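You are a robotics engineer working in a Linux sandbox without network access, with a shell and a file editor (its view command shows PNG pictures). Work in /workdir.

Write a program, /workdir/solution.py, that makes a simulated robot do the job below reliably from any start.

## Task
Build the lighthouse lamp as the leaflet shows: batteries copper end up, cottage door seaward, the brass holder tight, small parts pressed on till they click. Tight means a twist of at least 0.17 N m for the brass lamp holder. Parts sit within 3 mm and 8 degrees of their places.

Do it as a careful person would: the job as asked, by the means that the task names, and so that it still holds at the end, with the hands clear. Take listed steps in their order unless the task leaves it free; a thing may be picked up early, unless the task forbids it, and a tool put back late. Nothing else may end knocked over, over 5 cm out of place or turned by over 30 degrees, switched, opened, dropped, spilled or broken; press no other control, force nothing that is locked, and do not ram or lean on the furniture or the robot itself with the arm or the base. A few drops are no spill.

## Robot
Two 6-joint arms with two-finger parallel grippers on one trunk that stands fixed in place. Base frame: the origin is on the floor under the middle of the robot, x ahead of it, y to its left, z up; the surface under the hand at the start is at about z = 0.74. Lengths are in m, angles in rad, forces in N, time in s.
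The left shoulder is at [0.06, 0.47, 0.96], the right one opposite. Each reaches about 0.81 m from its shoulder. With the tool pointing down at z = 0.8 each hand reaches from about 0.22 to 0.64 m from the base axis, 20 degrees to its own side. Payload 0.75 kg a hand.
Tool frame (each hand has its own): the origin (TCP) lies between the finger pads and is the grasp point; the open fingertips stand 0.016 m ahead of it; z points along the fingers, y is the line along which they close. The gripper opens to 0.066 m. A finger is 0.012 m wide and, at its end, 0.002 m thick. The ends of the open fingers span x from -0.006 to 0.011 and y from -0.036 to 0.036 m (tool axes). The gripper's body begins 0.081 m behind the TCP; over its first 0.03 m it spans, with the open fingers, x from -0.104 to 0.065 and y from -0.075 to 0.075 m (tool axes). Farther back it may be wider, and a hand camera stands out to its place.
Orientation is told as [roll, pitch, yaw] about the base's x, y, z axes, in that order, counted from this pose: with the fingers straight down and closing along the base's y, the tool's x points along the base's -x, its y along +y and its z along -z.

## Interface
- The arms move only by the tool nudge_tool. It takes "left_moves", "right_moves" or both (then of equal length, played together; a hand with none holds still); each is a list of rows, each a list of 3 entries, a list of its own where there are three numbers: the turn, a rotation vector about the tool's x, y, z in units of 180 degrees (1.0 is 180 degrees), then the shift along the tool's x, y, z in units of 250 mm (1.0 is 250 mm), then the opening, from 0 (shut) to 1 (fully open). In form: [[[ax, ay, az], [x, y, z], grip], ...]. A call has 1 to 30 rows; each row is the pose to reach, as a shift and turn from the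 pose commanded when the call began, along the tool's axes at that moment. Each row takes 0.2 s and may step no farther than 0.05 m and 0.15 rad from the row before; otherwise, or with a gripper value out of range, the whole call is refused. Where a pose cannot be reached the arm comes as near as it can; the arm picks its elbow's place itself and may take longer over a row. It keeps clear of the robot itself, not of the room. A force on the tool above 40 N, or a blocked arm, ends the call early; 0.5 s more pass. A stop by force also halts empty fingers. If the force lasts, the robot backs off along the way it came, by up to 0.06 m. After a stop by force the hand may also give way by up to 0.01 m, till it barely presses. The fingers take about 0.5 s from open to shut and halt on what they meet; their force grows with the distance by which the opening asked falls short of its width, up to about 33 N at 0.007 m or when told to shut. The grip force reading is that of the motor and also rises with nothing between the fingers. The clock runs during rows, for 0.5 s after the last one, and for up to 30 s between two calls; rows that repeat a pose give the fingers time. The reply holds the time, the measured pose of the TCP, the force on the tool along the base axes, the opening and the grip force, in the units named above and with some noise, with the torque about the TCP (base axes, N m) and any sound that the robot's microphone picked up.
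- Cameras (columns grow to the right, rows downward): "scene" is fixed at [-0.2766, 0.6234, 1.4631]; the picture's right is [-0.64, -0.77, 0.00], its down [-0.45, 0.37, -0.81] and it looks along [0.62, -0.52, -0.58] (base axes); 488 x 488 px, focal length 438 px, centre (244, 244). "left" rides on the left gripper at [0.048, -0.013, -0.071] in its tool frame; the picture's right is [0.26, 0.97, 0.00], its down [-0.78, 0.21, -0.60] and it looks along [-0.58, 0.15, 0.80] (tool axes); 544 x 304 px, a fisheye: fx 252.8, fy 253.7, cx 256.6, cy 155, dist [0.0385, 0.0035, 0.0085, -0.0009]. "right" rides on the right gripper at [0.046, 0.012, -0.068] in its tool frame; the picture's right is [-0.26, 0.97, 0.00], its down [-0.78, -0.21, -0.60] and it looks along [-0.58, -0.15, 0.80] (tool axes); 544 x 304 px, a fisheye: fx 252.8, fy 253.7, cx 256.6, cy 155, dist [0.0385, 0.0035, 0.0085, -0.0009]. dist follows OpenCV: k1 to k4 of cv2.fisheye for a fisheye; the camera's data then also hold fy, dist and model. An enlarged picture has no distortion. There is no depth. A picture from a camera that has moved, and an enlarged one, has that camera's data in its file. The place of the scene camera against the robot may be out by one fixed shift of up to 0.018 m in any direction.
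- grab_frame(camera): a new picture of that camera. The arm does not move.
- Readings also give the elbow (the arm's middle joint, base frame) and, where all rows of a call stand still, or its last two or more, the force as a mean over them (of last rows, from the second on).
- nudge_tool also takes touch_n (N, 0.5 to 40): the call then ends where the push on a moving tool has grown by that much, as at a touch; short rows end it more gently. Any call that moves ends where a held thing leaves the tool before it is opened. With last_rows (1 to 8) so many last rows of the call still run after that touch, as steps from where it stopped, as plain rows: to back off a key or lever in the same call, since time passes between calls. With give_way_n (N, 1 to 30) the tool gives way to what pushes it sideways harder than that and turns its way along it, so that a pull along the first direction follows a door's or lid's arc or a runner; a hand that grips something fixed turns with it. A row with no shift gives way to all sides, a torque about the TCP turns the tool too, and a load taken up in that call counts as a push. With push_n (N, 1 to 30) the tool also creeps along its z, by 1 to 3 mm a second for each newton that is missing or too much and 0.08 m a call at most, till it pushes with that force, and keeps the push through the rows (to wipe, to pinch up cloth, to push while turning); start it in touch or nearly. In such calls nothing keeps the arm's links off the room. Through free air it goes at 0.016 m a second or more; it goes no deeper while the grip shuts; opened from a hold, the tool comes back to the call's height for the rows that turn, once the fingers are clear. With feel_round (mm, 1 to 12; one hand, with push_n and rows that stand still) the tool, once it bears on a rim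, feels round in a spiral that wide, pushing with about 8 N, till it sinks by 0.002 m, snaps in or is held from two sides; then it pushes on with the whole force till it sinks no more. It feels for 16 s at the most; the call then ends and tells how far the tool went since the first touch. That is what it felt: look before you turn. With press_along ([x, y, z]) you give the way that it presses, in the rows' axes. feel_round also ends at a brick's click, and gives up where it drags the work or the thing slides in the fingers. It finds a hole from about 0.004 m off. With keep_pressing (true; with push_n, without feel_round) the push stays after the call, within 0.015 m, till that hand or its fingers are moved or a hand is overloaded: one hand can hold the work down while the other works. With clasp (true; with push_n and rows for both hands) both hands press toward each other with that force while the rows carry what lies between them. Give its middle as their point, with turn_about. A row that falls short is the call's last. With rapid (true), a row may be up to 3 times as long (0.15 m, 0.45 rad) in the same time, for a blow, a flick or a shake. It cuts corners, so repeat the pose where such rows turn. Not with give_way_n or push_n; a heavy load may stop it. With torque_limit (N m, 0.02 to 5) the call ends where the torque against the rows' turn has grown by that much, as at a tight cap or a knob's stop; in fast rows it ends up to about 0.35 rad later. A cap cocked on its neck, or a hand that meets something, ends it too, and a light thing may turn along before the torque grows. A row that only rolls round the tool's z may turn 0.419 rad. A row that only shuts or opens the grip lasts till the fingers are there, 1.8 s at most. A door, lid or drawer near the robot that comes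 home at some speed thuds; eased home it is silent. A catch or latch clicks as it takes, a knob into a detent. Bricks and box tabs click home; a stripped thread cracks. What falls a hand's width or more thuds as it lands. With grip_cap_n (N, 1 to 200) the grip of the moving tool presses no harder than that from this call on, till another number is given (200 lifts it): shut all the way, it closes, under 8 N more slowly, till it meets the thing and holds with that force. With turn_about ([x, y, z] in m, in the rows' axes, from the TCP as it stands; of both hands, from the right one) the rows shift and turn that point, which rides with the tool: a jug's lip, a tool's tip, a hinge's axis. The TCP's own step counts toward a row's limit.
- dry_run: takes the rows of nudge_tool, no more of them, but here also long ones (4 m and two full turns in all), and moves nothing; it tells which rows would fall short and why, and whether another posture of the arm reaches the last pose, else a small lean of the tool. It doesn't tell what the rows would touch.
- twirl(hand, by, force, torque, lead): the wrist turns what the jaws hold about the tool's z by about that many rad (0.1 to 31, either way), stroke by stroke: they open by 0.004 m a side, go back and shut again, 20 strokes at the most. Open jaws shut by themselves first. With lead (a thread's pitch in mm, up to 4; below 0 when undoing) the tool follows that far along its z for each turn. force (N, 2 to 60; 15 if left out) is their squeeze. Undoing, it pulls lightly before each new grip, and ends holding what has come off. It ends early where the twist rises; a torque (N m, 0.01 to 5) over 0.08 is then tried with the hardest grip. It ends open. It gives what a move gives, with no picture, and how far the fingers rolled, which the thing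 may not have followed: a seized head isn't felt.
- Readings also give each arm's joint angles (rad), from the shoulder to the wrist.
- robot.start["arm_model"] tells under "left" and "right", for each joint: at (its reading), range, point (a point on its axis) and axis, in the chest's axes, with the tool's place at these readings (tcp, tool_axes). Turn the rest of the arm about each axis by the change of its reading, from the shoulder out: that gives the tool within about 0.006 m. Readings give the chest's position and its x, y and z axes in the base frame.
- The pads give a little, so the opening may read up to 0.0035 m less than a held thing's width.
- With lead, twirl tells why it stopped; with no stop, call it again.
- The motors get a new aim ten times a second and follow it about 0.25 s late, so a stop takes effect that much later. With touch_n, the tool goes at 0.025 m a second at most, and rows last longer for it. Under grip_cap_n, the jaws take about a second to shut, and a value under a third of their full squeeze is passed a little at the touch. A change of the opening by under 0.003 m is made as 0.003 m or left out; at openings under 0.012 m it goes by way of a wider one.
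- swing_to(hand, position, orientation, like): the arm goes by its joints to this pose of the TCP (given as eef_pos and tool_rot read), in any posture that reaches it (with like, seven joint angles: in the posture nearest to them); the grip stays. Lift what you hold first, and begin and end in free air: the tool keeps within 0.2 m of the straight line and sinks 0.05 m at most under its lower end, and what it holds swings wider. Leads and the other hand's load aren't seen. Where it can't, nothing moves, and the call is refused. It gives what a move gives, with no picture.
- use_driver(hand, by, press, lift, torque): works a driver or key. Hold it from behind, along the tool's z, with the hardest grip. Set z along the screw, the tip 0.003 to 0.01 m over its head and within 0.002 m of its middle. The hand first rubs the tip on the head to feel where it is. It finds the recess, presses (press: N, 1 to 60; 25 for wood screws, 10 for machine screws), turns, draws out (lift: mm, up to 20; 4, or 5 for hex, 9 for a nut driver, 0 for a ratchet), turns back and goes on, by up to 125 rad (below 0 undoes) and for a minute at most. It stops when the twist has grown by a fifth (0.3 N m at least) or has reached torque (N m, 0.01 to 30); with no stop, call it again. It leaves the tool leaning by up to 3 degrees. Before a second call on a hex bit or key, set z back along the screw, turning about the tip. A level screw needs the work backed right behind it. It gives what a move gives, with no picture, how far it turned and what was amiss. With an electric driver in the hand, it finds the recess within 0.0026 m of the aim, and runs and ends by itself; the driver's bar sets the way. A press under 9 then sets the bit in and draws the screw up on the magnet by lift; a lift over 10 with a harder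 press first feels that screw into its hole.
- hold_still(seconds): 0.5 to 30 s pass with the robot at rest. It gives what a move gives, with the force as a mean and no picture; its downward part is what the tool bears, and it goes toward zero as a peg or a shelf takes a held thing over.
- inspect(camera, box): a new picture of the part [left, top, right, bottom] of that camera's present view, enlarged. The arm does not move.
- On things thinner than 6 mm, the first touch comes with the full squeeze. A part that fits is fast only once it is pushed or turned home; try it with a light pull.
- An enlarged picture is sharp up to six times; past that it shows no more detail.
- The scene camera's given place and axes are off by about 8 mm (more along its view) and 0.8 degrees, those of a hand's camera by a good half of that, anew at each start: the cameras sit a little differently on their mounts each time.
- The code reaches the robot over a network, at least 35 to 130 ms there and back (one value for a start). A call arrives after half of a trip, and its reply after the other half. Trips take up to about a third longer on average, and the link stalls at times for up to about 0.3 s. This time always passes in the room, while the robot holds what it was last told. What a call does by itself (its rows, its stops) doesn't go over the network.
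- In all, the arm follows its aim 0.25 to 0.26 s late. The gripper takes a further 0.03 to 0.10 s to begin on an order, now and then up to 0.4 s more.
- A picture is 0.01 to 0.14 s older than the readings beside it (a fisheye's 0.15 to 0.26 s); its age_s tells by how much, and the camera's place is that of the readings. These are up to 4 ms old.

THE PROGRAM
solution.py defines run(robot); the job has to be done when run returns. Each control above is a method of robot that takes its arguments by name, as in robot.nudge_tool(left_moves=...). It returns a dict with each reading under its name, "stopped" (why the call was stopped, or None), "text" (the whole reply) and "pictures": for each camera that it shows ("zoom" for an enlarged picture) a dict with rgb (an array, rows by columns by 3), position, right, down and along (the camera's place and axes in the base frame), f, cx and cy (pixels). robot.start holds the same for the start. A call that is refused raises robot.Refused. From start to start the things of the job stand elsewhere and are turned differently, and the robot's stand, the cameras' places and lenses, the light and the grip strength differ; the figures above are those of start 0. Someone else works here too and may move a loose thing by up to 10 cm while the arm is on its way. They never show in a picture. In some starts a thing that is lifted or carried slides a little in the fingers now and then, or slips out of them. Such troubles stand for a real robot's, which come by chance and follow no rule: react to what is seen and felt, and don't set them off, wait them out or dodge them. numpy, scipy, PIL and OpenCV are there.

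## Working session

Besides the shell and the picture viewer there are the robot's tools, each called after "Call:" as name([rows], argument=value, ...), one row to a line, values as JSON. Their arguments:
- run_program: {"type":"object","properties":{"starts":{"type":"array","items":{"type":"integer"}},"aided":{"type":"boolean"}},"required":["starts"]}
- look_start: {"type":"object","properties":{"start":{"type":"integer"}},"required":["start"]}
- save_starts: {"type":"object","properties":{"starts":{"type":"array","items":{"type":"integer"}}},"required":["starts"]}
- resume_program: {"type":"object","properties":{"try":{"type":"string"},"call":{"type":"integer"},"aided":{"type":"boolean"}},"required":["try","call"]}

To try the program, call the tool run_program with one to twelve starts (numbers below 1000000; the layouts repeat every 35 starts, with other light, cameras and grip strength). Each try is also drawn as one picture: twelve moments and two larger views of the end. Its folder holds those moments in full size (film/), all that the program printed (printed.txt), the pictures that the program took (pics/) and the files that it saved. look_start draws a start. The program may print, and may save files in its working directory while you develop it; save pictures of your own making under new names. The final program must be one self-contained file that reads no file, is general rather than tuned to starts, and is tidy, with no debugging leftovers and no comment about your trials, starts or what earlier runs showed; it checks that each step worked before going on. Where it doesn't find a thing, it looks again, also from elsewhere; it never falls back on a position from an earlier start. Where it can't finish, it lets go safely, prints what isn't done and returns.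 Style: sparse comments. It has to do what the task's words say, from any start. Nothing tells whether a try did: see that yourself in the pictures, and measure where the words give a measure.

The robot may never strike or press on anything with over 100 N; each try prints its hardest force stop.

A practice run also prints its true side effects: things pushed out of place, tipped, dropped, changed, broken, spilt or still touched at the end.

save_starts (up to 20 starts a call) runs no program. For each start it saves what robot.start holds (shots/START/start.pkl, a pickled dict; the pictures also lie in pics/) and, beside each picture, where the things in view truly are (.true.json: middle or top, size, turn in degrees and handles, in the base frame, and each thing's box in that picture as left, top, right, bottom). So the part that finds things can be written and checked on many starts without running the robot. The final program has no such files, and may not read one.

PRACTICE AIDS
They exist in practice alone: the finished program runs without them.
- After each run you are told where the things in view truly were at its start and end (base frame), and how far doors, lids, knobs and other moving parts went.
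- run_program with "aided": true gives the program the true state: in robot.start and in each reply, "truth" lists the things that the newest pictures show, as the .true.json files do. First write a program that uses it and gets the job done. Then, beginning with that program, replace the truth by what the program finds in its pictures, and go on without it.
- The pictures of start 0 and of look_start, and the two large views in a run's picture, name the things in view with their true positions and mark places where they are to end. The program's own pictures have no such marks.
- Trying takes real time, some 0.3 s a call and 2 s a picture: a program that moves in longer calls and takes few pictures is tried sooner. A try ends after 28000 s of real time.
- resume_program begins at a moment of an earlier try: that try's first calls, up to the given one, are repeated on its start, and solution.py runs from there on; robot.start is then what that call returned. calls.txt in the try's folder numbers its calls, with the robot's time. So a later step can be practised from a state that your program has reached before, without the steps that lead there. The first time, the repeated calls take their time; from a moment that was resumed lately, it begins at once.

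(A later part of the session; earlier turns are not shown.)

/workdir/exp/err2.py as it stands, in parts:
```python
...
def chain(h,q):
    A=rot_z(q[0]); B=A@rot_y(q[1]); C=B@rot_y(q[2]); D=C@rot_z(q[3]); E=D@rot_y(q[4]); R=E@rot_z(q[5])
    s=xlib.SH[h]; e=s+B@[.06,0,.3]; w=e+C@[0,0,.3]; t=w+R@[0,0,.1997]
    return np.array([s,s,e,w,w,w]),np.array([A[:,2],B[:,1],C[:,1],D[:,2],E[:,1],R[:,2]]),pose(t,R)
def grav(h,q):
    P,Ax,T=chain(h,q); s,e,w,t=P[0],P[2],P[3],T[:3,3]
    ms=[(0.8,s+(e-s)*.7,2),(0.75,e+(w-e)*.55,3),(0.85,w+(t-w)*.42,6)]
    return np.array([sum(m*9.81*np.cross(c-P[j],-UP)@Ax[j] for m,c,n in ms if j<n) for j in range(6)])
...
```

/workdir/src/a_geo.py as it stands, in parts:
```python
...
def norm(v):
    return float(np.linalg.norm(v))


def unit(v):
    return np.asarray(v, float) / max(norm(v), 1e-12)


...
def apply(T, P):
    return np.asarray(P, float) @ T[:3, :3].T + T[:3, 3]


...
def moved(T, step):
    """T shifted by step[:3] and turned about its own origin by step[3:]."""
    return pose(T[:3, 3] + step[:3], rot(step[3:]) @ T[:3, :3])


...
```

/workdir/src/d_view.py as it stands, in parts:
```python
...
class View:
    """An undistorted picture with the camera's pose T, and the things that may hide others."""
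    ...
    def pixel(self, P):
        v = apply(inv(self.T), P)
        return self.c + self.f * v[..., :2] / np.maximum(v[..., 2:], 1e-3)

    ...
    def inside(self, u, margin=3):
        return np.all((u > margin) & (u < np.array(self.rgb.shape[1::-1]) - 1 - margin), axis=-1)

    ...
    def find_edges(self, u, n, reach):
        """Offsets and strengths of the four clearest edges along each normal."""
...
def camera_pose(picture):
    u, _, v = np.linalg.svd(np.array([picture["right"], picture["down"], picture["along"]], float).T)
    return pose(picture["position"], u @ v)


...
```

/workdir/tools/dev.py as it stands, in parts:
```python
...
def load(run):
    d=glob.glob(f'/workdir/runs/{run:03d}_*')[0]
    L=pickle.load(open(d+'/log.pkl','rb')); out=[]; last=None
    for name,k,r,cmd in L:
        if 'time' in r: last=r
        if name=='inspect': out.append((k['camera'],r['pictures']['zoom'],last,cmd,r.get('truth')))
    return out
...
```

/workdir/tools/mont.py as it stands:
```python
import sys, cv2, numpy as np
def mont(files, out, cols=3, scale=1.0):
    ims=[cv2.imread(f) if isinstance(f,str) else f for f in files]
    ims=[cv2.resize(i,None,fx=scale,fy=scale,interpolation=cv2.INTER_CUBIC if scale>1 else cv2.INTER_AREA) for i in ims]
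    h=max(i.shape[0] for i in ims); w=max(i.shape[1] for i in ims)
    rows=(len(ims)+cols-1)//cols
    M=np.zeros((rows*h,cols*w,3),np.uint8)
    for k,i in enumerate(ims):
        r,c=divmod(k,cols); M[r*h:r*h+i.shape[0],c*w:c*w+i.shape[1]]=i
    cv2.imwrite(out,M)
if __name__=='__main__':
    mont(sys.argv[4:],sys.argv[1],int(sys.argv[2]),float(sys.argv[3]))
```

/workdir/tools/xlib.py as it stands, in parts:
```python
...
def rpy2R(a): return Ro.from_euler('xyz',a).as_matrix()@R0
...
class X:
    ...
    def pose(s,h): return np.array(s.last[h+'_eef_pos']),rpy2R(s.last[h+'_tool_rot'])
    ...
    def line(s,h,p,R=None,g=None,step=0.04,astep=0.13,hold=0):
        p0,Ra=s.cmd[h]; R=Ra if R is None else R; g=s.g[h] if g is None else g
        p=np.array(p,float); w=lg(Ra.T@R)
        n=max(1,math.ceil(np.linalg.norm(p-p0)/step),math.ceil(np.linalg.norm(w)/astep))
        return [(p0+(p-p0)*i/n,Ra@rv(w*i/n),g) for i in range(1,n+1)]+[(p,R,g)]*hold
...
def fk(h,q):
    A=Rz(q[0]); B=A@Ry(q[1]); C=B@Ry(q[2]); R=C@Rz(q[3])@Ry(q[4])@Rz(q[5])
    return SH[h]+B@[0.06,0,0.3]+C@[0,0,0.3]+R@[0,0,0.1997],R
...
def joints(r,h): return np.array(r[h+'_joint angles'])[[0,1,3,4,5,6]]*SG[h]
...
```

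View /workdir/v/g.png

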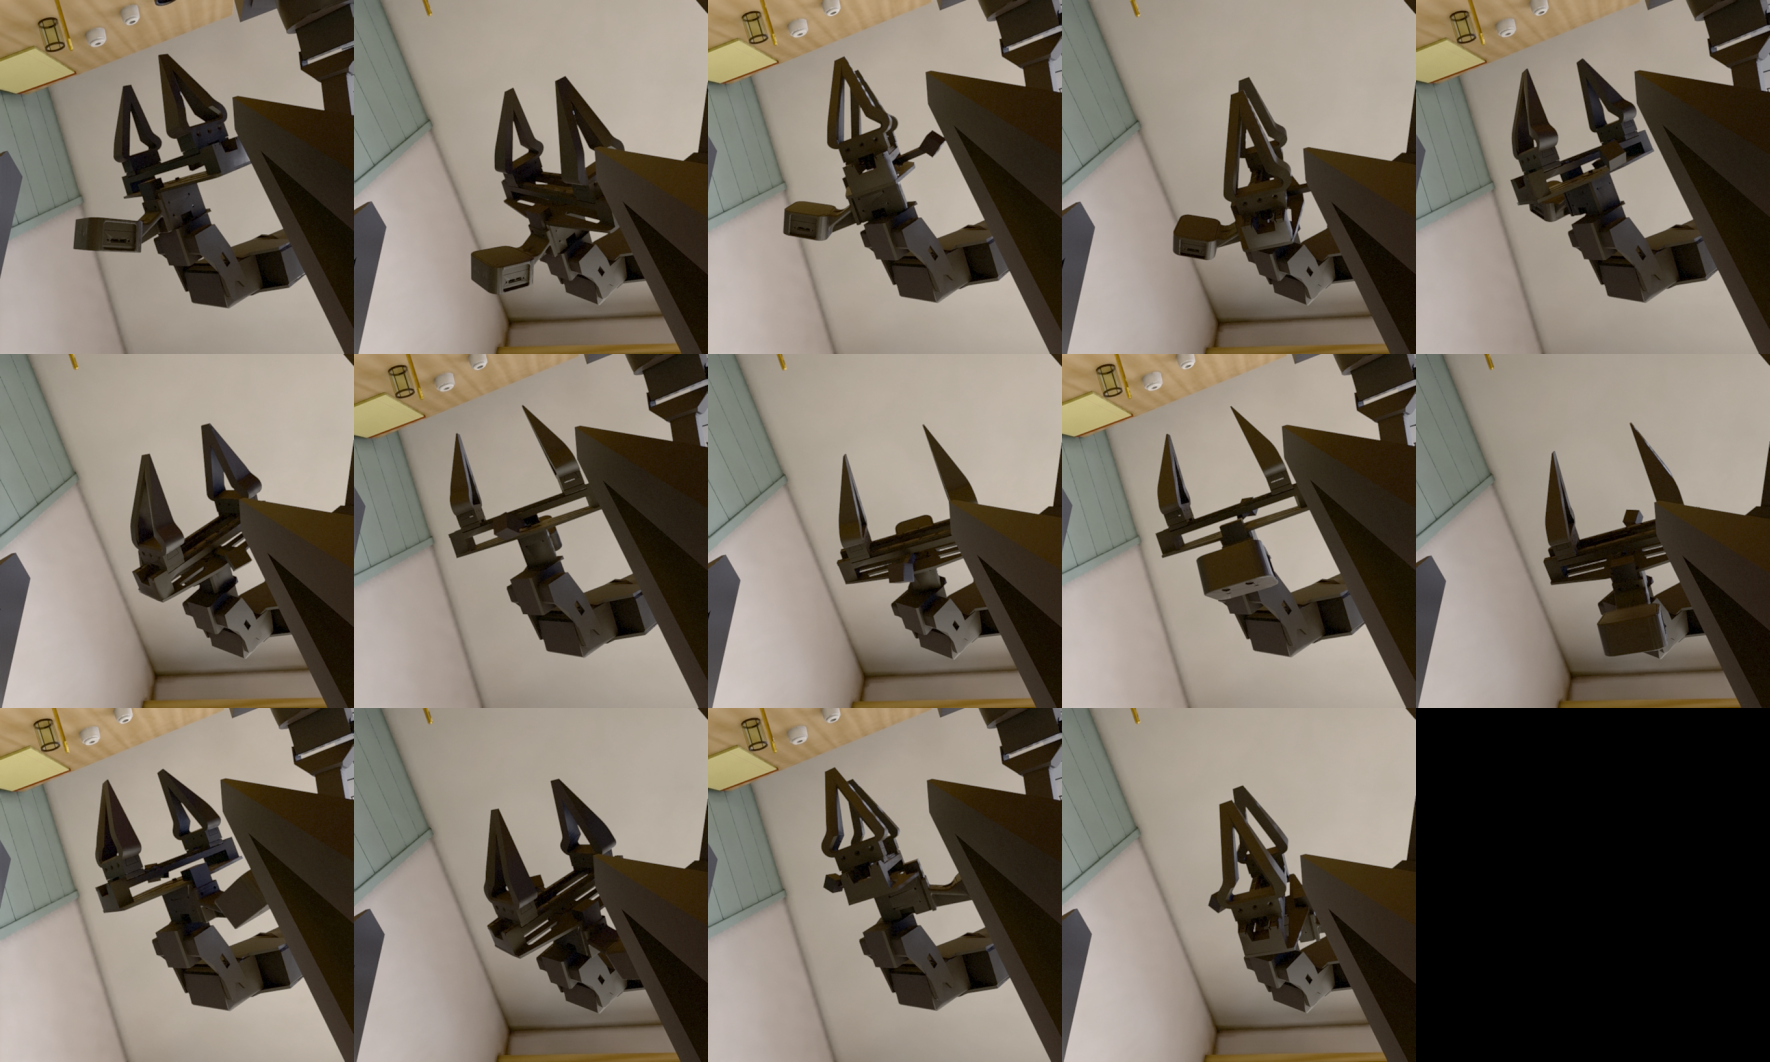

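```bash
cd /workdir; cat exp/err2.py | head -50; cat > exp/carve.py <<'E'
import sys; sys.path.insert(0,'/workdir/tools')
from dev import *
import xlib
from scipy.optimize import minimize
L=pickle.load(open('/workdir/runs/009_start1/log.pkl','rb')); st=L[0][2]
OFF={'left':np.array([-33.8,1.8,-5.1,78.5,-25.3,-4.3])*1e-3,'right':np.array([-20,8.3,-5.1,25.5,26.8,37.8])*1e-3}
def tool(r,h): return pose(r[h+'_eef_pos'],xlib.rpy2R(r[h+'_tool_rot']))
def true(r,h):
    T=tool(r,h); q=xlib.joints(r,h); return T@inv(pose(*xlib.fk(h,q)))@pose(*xlib.fk(h,q+OFF[h]))
C=inv(tool(st,'right'))@camera_pose(st['pictures']['right'])
C=moved(C,np.array([3.6,-5.5,2.7,-1.1,-4.3,-3.2])*1e-3)
V=[]
for n,k,r,c in L:
    if 'time' in r: last=r
    if n=='inspect': V.append(View(r['pictures']['zoom'],inv(true(last,'left'))@true(last,'right')@C))
ims=[]
for v in V:
    im=(255*(v.rgb[...,::-1]/255.)**.6).astype(np.uint8).copy()
    for P in ([0,.033,.016],[0,-.033,.016],[0,.075,-.081],[0,-.075,-.081],[0,0,-.2],[.048,-.013,-.071]):
        cv2.circle(im,tuple(int(a) for a in v.pixel(P)),3,(0,255,255),-1)
    ims.append(im)
mont(ims[:10],'/workdir/v/g.png',5,.65)
pickle.dump([(v.rgb,v.f,v.c,v.T) for v in V],open('/workdir/exp/carve.pkl','wb'))
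E
python3 exp/carve.py
```

```text
import sys; sys.path.insert(0,'/workdir/tools')
from dev import *
import xlib
obs=pickle.load(open('/workdir/exp/obs7.pkl','rb'))
def chain(h,q):
    A=rot_z(q[0]); B=A@rot_y(q[1]); C=B@rot_y(q[2]); D=C@rot_z(q[3]); E=D@rot_y(q[4]); R=E@rot_z(q[5])
    s=xlib.SH[h]; e=s+B@[.06,0,.3]; w=e+C@[0,0,.3]; t=w+R@[0,0,.1997]
    return np.array([s,s,e,w,w,w]),np.array([A[:,2],B[:,1],C[:,1],D[:,2],E[:,1],R[:,2]]),pose(t,R)
def grav(h,q):
    P,Ax,T=chain(h,q); s,e,w,t=P[0],P[2],P[3],T[:3,3]
    ms=[(0.8,s+(e-s)*.7,2),(0.75,e+(w-e)*.55,3),(0.85,w+(t-w)*.42,6)]
    return np.array([sum(m*9.81*np.cross(c-P[j],-UP)@Ax[j] for m,c,n in ms if j<n) for j in range(6)])
def exact_q(h,C,Tt,q,M):
    T=C@inv(M)
    return xlib.ik(h,T[:3,3],T[:3,:3]) if xlib.ik(h,T[:3,3],T[:3,:3]) is not None else q
def run(terms,show=False):
    def res(x):
        B=pose([.385+x[0],.095+x[1],.7438],rot_z(x[2])); k=3; out=[]; pri=[]
        for h in HANDS:
            O=[o for o in obs if o[0]==h]; par={}
            for name,n,sd in terms: par[name]=x[k:k+n]; pri.append(x[k:k+n]/sd); k+=n
            for _,C,Tt,q,Cb,cmd in O:
                qq=q+par['off']; g=grav(h,q)
                if 'sag' in par: qq=qq+par['sag']*g
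                if 'gain' in par: qq=qq+par['gain']*(q-[0,.4,1.2,0,1.5,0])
                if 'sgn' in par: qq=qq+par['sgn']*np.tanh(g/.05)
                if 'lag' in par:
                    qc=xlib.ik(h,*cmd); qq=qq+par['lag']*(qc-q)
                F=chain(h,qq)[2]
                if 'base' in par: F=moved(pose(xlib.SH[h]),par['base'])@inv(pose(xlib.SH[h]))@F
                Cp=F@inv(chain(h,q)[2])@C@moved(np.eye(4),par['cam'])
                M=inv(Tt)@C
                out.append(gap(B@Cb@inv(M),Cp@inv(M))/([.0005]*3+[.002]*3))
            res.par[h]=par
        res.out=np.array(out)*([.5]*3+[2]*3)
        return np.concatenate(out+pri)
    res.par={}
    n=3+2*sum(t[1] for t in terms); r=least_squares(res,np.zeros(n)); res(r.x)
    print([t[0] for t in terms],'base',r.x[:3],'rms L',res.out[:45].std(0).round(2),'R',res.out[45:].std(0).round(2))
    for h in HANDS:
        for k,v in res.par[h].items(): print('  ',h,k,(v*1e3).round(1))
    return res.out
if __name__=='__main__':
    o=('off',6,.05); c=('cam',6,.006)
    run([o,c]); run([o,c,('sag',6,.05)]); run([o,c,('sag',6,.05),('lag',6,2)]); out=run([o,c,('sag',6,.05),('gain',6,.02),('sgn',6,.02)])
    for r,ob in list(zip(out,obs))[:20]: print(r.round(1),ob[3].round(2))
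```

View /workdir/v/g.png

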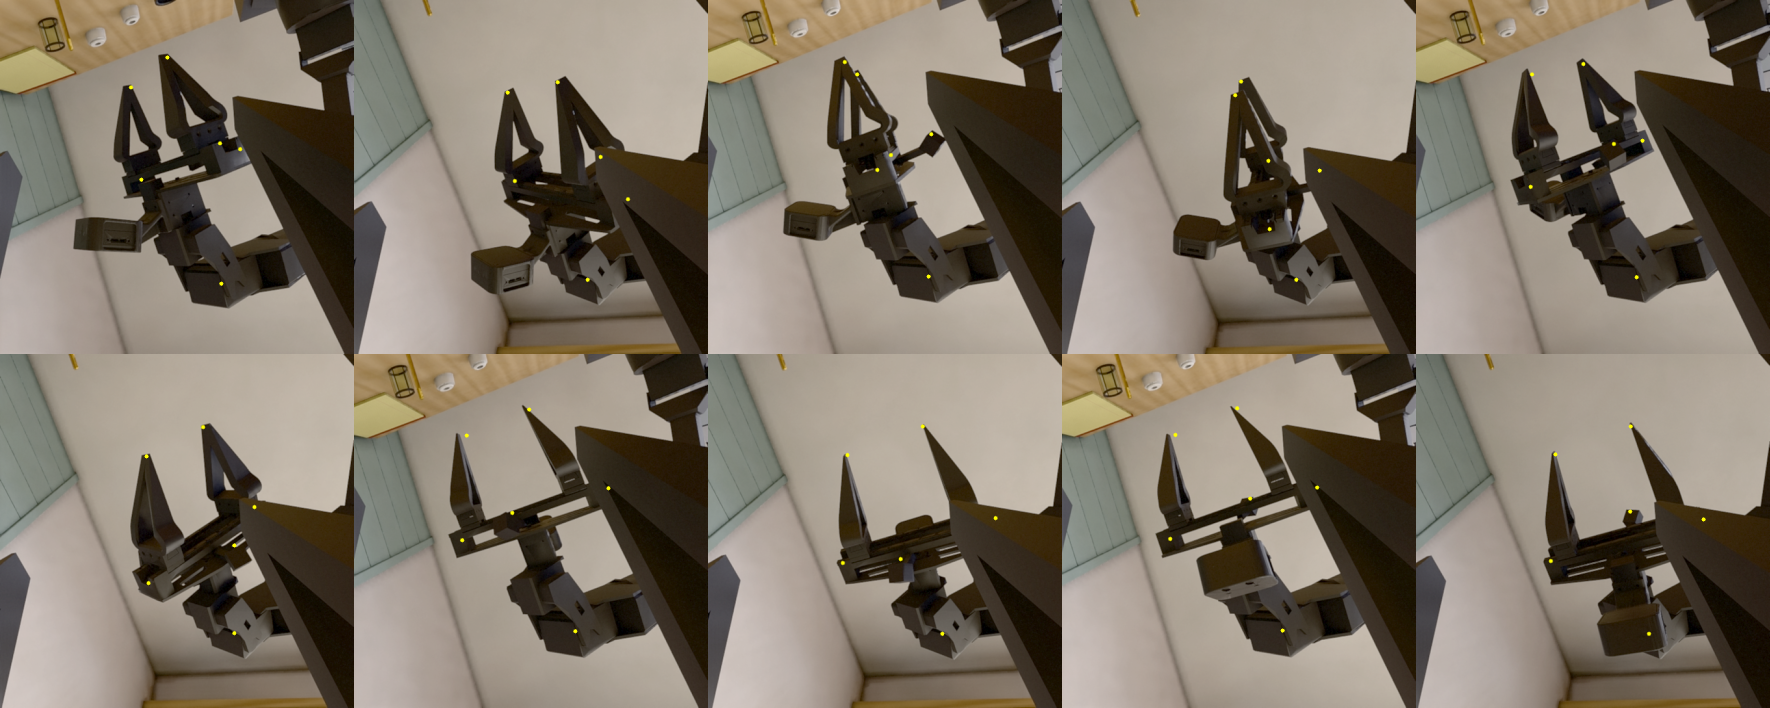

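```bash
cd /workdir; cat > exp/carve2.py <<'E'
import sys; sys.path.insert(0,'/workdir/tools')
from dev import *
V=pickle.load(open('/workdir/exp/carve.pkl','rb'))
xs=np.arange(-130,100,2.);ys=np.arange(-100,100,2.);zs=np.arange(-250,30,2.)
P=np.stack(np.meshgrid(xs,ys,zs,indexing='ij'),-1).reshape(-1,3).astype(np.float32)*MM
cnt=np.zeros(len(P),np.uint8)
for rgb,f,c,T in V:
    g=cv2.GaussianBlur(rgb.mean(2).astype(np.float32),(0,0),1); free=cv2.erode((g>58).astype(np.uint8),np.ones((7,7),np.uint8))
    n,lab,stt,_=cv2.connectedComponentsWithStats(free); free=(stt[lab,4]>2500)&(free>0)
    v=apply(inv(T),P); u=np.round(c+f*v[:,:2]/v[:,2:]).astype(int); ok=(u>=0).all(1)&(u<544).all(1)
    cnt[ok]+=free[u[ok,1],u[ok,0]]
S=(cnt<1).reshape(len(xs),len(ys),len(zs))
from scipy import ndimage
S=ndimage.binary_opening(S); lab,n=ndimage.label(S); S=lab==lab[65,50,60]
def show(A,h,vv):
    im=cv2.resize(cv2.applyColorMap(np.clip(A*4,0,255).astype(np.uint8).T,cv2.COLORMAP_HOT),None,fx=6,fy=6,interpolation=0)
    for a in range(-260,120,20):
        x=int((a-h[0])*3+3); y=int((a-vv[0])*3+3); cv2.line(im,(x,0),(x,2000),(255,150,0)); cv2.line(im,(0,y),(2000,y),(255,150,0))
        cv2.putText(im,str(a),(x+2,12),0,.4,(255,255,255)); cv2.putText(im,str(a),(2,y-2),0,.4,(255,255,255))
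    return im
mont([show(S.sum(1),xs,zs),show(S.sum(0),ys,zs)],'/workdir/v/g.png',2,1)
E
python3 exp/carve2.py
```

```text
(no output)
```

View /workdir/v/g.png

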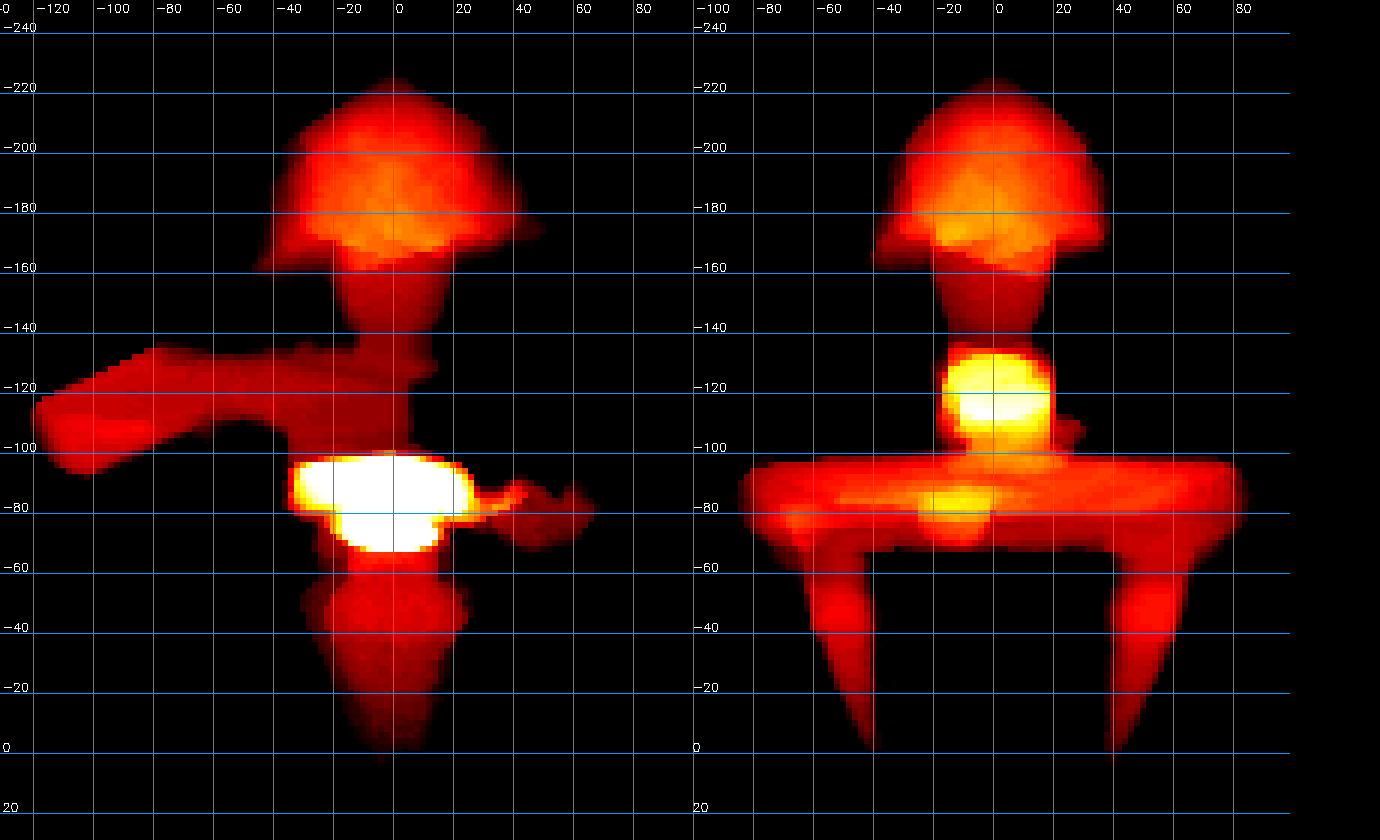

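```bash
cd /workdir; cat > exp/stiff.py <<'E'
import sys,glob,pickle; sys.path.insert(0,'/workdir/tools'); sys.path.insert(0,'/workdir/exp')
from dev import *
import xlib
from err2 import chain,grav
rows=[]
for s in (1,2):
    for tag,d,_ in pickle.load(open(f'/workdir/runs/009_start{s}/data.pkl','rb')):
        for h in HANDS:
            qc,q,qj,F,M=d[h]; P,A,T=chain(h,q)
            tau=np.array([A[j]@(np.cross(T[:3,3]-P[j],F)+M) for j in range(6)])
            rows.append(np.r_[qc-q,tau,grav(h,q),tag[1],tag[0]=='hold'])
A=np.array(rows)
for j in range(6):
    X=np.c_[A[:,j],A[:,12+j],np.ones(len(A))]; c=np.linalg.lstsq(X,A[:,6+j],rcond=None)[0]
    print(j,c,'res',(A[:,6+j]-X@c).std().round(3),'tau sd',A[:,6+j].std().round(3),'corr',np.corrcoef(A[:,j],A[:,6+j])[0,1].round(2))
print((A[:58:2,:6]*1e3).round(0)[:,[1,2,4]].T); print(A[:58:2,[7,8,10]].round(1).T)
E
python3 exp/stiff.py
```

```text
0 [-8.0306  0.      0.0186] res 0.205 tau sd 0.207 corr -0.12
1 [-7.6853  0.0192 -0.0763] res 0.315 tau sd 0.327 corr -0.26
2 [-105.5718    0.0244   -0.9048] res 0.438 tau sd 0.867 corr -0.86
3 [-4.7544  0.1338  0.0055] res 0.088 tau sd 0.09 corr -0.24
4 [46.6352  0.4331 -0.0822] res 0.405 tau sd 0.456 corr 0.43
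5 [-1.0843  0.      0.0008] res 0.026 tau sd 0.027 corr -0.19
[[-15. -10.  -6.  -3.   1.  -1.  -1.   1.  -1.  -3.  -7. -13. -15. -19. -19. -16. -18. -18. -18. -18. -19. -19. -19. -20. -16. -16. -12.  -8.  -5.]
 [ -4.  -8. -12. -13. -16. -15. -17. -18. -16. -14. -10.  -4.  -2.   3.   3.  -2.  -1.  -0.  -2.  -0.   2.   1.  -0.   1.  -3.  -3.  -7. -11. -15.]
 [ -0.   1.   2.   1.   4.   2.   6.   8.   6.   6.   1.  -5.  -5.  -6.  -7.  -1.  -4.  -6.  -1.  -3.  -7.  -5.  -4.  -6.  -0.  -2.   3.   4.   7.]]
[[-0.   0.2  0.4  0.1  0.3  0.2  0.2  0.4  0.1  0.1  0.3 -0.   0.2 -0.1 -0.3 -0.2 -0.1  0.  -0.5  0.  -0.3 -0.1  0.2  0.  -0.2  0.   0.   0.2  0.1]
 [-0.9  0.4  0.5  0.5  1.1  1.1  1.   1.1  1.   1.3  0.7  0.1 -0.8 -1.  -1.  -1.3 -1.  -1.  -1.6 -0.8 -1.2 -1.2 -0.7 -0.6 -1.2 -0.7 -0.3  0.4  0.4]
 [-0.5  0.  -0.   0.2  0.5  0.5  0.4  0.4  0.5  0.7  0.1  0.1 -0.5 -0.5 -0.4 -0.6 -0.4 -0.6 -0.6 -0.5 -0.6 -0.6 -0.5 -0.3 -0.5 -0.3 -0.2  0.1  0.1]]
```

```bash
cd /workdir; cat >> tools/dev.py <<'E'
def tool_of(r,h):
    import xlib
    return pose(r[h+'_eef_pos'],xlib.rpy2R(r[h+'_tool_rot']))
def line_fit(lines,x0,sd,views,reaches=(25,12,6,4,3)):
    """lines(x) -> for each view (camera pose, points, directions); fits x to the edges"""
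    x=np.array(x0,float); sd=np.array(sd,float)
    def px(x):
        out=[]
        for v,(T,P,Dr) in zip(views,lines(x)):
            v.T=T; u=v.pixel(P); out.append((u,v.pixel(P+Dr*1e-4)-u))
        return out
    for reach in reaches:
        U=px(x); N=[t[:,::-1]*(1,-1)/np.linalg.norm(t,axis=1)[:,None] for u,t in U]
        J=np.stack([np.concatenate([np.sum((a[0]-b[0])*n,1) for a,b,n in zip(px(x+np.eye(len(x))[k]*sd[k]*1e-3),U,N)])/1e-3 for k in range(len(x))],1)
        E=[v.find_edges(u,n,reach) for v,(u,t),n in zip(views,U,N)]
        off=np.vstack([e[0] for e in E]); hei=np.vstack([e[1]*v.inside(u)[:,None] for e,v,(u,t) in zip(E,views,U)])
        tr=np.clip(hei/.1-.4,0,1)*(hei/np.maximum(hei.max(1),1e-6)[:,None]); s=np.zeros(len(x))
        for sig in np.maximum(reach*np.array([.6,.45,.33,.25,.2,.2]),.7):
            like=tr*np.exp(-.5*((off-(J@s)[:,None])/sig)**2); tot=like.sum(1); aim=(like*off).sum(1)/np.maximum(tot,1e-9); w=tot/(tot+.15)/sig**2
            H=(J.T*w)@J+np.eye(len(x)); s=np.linalg.solve(H,(J.T*w)@aim-(x-x0)/sd)
        x=x+s*sd
    px(x); print('rms',np.sqrt(w@(aim-J@s)**2/w.sum()).round(2),'in',(tot>.3).mean().round(2))
    return x,np.sqrt(np.diag(np.linalg.inv(H)))*sd
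E
cat > exp/fing1.py <<'E'
import sys; sys.path.insert(0,'/workdir/tools')
from dev import *
D=load(8); idx=[0,1,2,3,37,38,39,40]
V=[View(D[i][1]) for i in idx]; W=[D[i][2][D[i][0]+'_gripper_width'] for i in idx]; H=[D[i][0] for i in idx]
CAM={'left':[-3.4,2.7,4.6,-3,1.4,1.2],'right':[3.6,-5.5,2.7,-1.1,-4.3,-3.2]}
C0={h:inv(tool_of(D[i][2],h))@camera_pose(D[i][1]) for h,i in (('left',0),('right',37))}
C={h:C0[h]@moved(np.eye(4),np.array(CAM[h])*1e-3) for h in HANDS}
for h in HANDS: print(h,C0[h][:3,3],C[h][:3,3])
def rings(p,w,s):
    x0,x1,i0,t0,X0,X1,i1,t1,z=p
    return [np.array([[a,s*(w/2+i),zz],[b,s*(w/2+i),zz],[b,s*(w/2+t),zz],[a,s*(w/2+t),zz]])*MM for a,b,i,t,zz in ((x0,x1,i0,t0,z),(X0,X1,i1,t1,-25))]
p=[-4,6,0,2,-18,18,3,18,16]
ims=[]
for v,w,h in zip(V,W,H):
    v.T=C[h]; im=(255*(v.rgb[...,::-1]/255.)**.6).astype(np.uint8).copy()
    for s in (1,-1):
        a,b=[v.pixel(r).astype(np.int32) for r in rings(p,w*1e3,s)]
        cv2.polylines(im,[a,b],True,(0,255,255),1,cv2.LINE_AA)
        for k in range(4): cv2.line(im,a[k],b[k],[(255,0,0),(0,255,0),(0,0,255),(255,0,255)][k],1,cv2.LINE_AA)
    ims.append(im)
mont(ims,'/workdir/v/g.png',4,.8)
E
python3 exp/fing1.py
```

```text
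left [ 0.048  -0.0137 -0.0706] [ 0.0424 -0.0157 -0.0685]
right [ 0.0485  0.0129 -0.071 ] [ 0.0503  0.0171 -0.0655]
```

View /workdir/v/g.png

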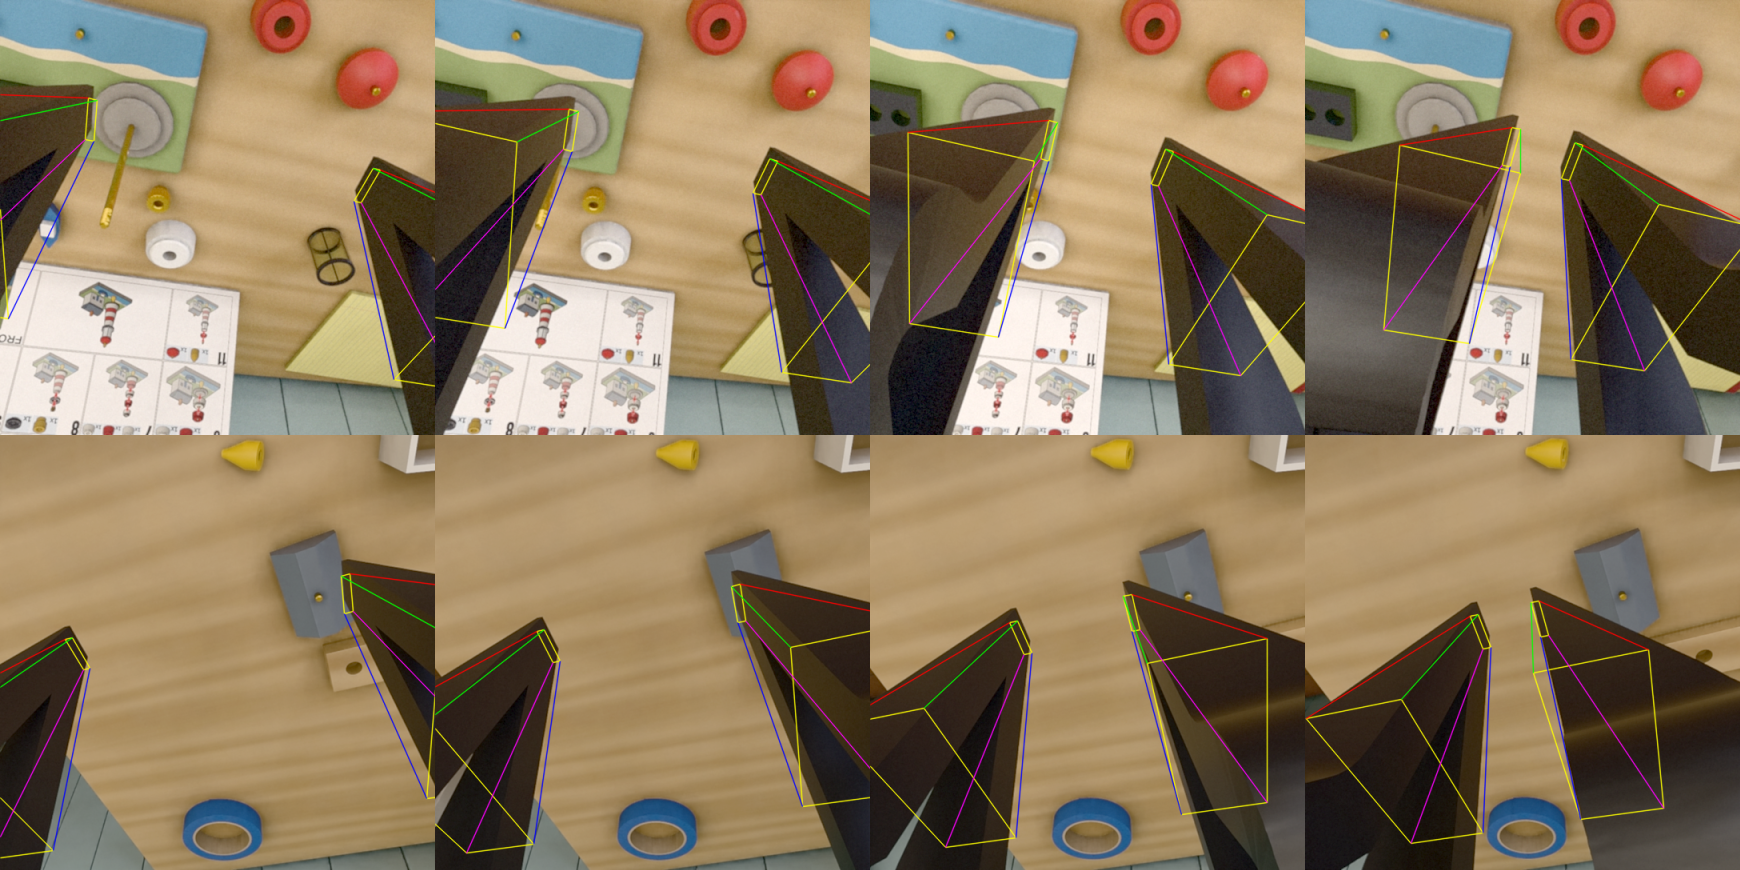

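```bash
cd /workdir; cat >> exp/fing1.py <<'E'
def lines(x):
    out=[]
    for w,h in zip(W,H):
        P=[];Dr=[]
        for s in (1,-1):
            a,b=rings(x[:9],w*1e3,s); near=(s<0)==(h=='left')
            segs=[(a[2],b[2],30,.7 if near and w<.03 else 1),(a[2],a[1],4,1)]
            if not(near and w<.03): segs+=[(a[0],a[1],12,1),(a[0],b[0],30,1)]
            for A,B,n,f in segs:
                t=(np.arange(n)+1)/(n+1)*f; P.append(A+(B-A)*t[:,None]); Dr.append(np.tile(unit(B-A),(n,1)))
        out.append((moved(C[h],x[9:15] if h=='left' else x[15:21]),np.vstack(P),np.vstack(Dr)))
    return out
x,sd=line_fit(lines,[-3,10,0,2,-18,20,5,18,16]+[0]*12,[3,3,1,1,4,4,3,4,.5]+([.002]*3+[.004]*3)*2,V,reaches=(20,12,8,5,4,3))
print(x[:9],sd[:9]); print(x[9:].reshape(2,6)*1e3,sd[9:15]*1e3)
ims=[]
for v,(T,P,_) in zip(V,lines(x)):
    im=(255*(v.rgb[...,::-1]/255.)**.6).astype(np.uint8).copy()
    for u in v.pixel(P): cv2.circle(im,tuple(int(a*16) for a in u),16,(0,255,255),-1,cv2.LINE_AA,4)
    ims.append(im[60:])
mont(ims,'/workdir/v/g.png',4,.8)
E
python3 exp/fing1.py
```

```text
left [ 0.048  -0.0137 -0.0706] [ 0.0424 -0.0157 -0.0685]
right [ 0.0485  0.0129 -0.071 ] [ 0.0503  0.0171 -0.0655]
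rms 0.18 in 0.88
[ -1.0611   8.9056  -0.0732   1.5801 -15.8105  16.7824   3.9866  20.3408  16.1038] [1.0991 1.0977 0.0289 0.0505 1.104  1.0929 0.0656 0.2821 0.4705]
[[ 0.0953  1.0666 -0.5898 -1.2594  0.9929  1.1414]
 [-0.2109 -0.5233 -0.9432 -1.4071 -0.1526  0.6605]] [1.0901 0.0881 0.4884 0.8651 2.7975 0.606 ]
```

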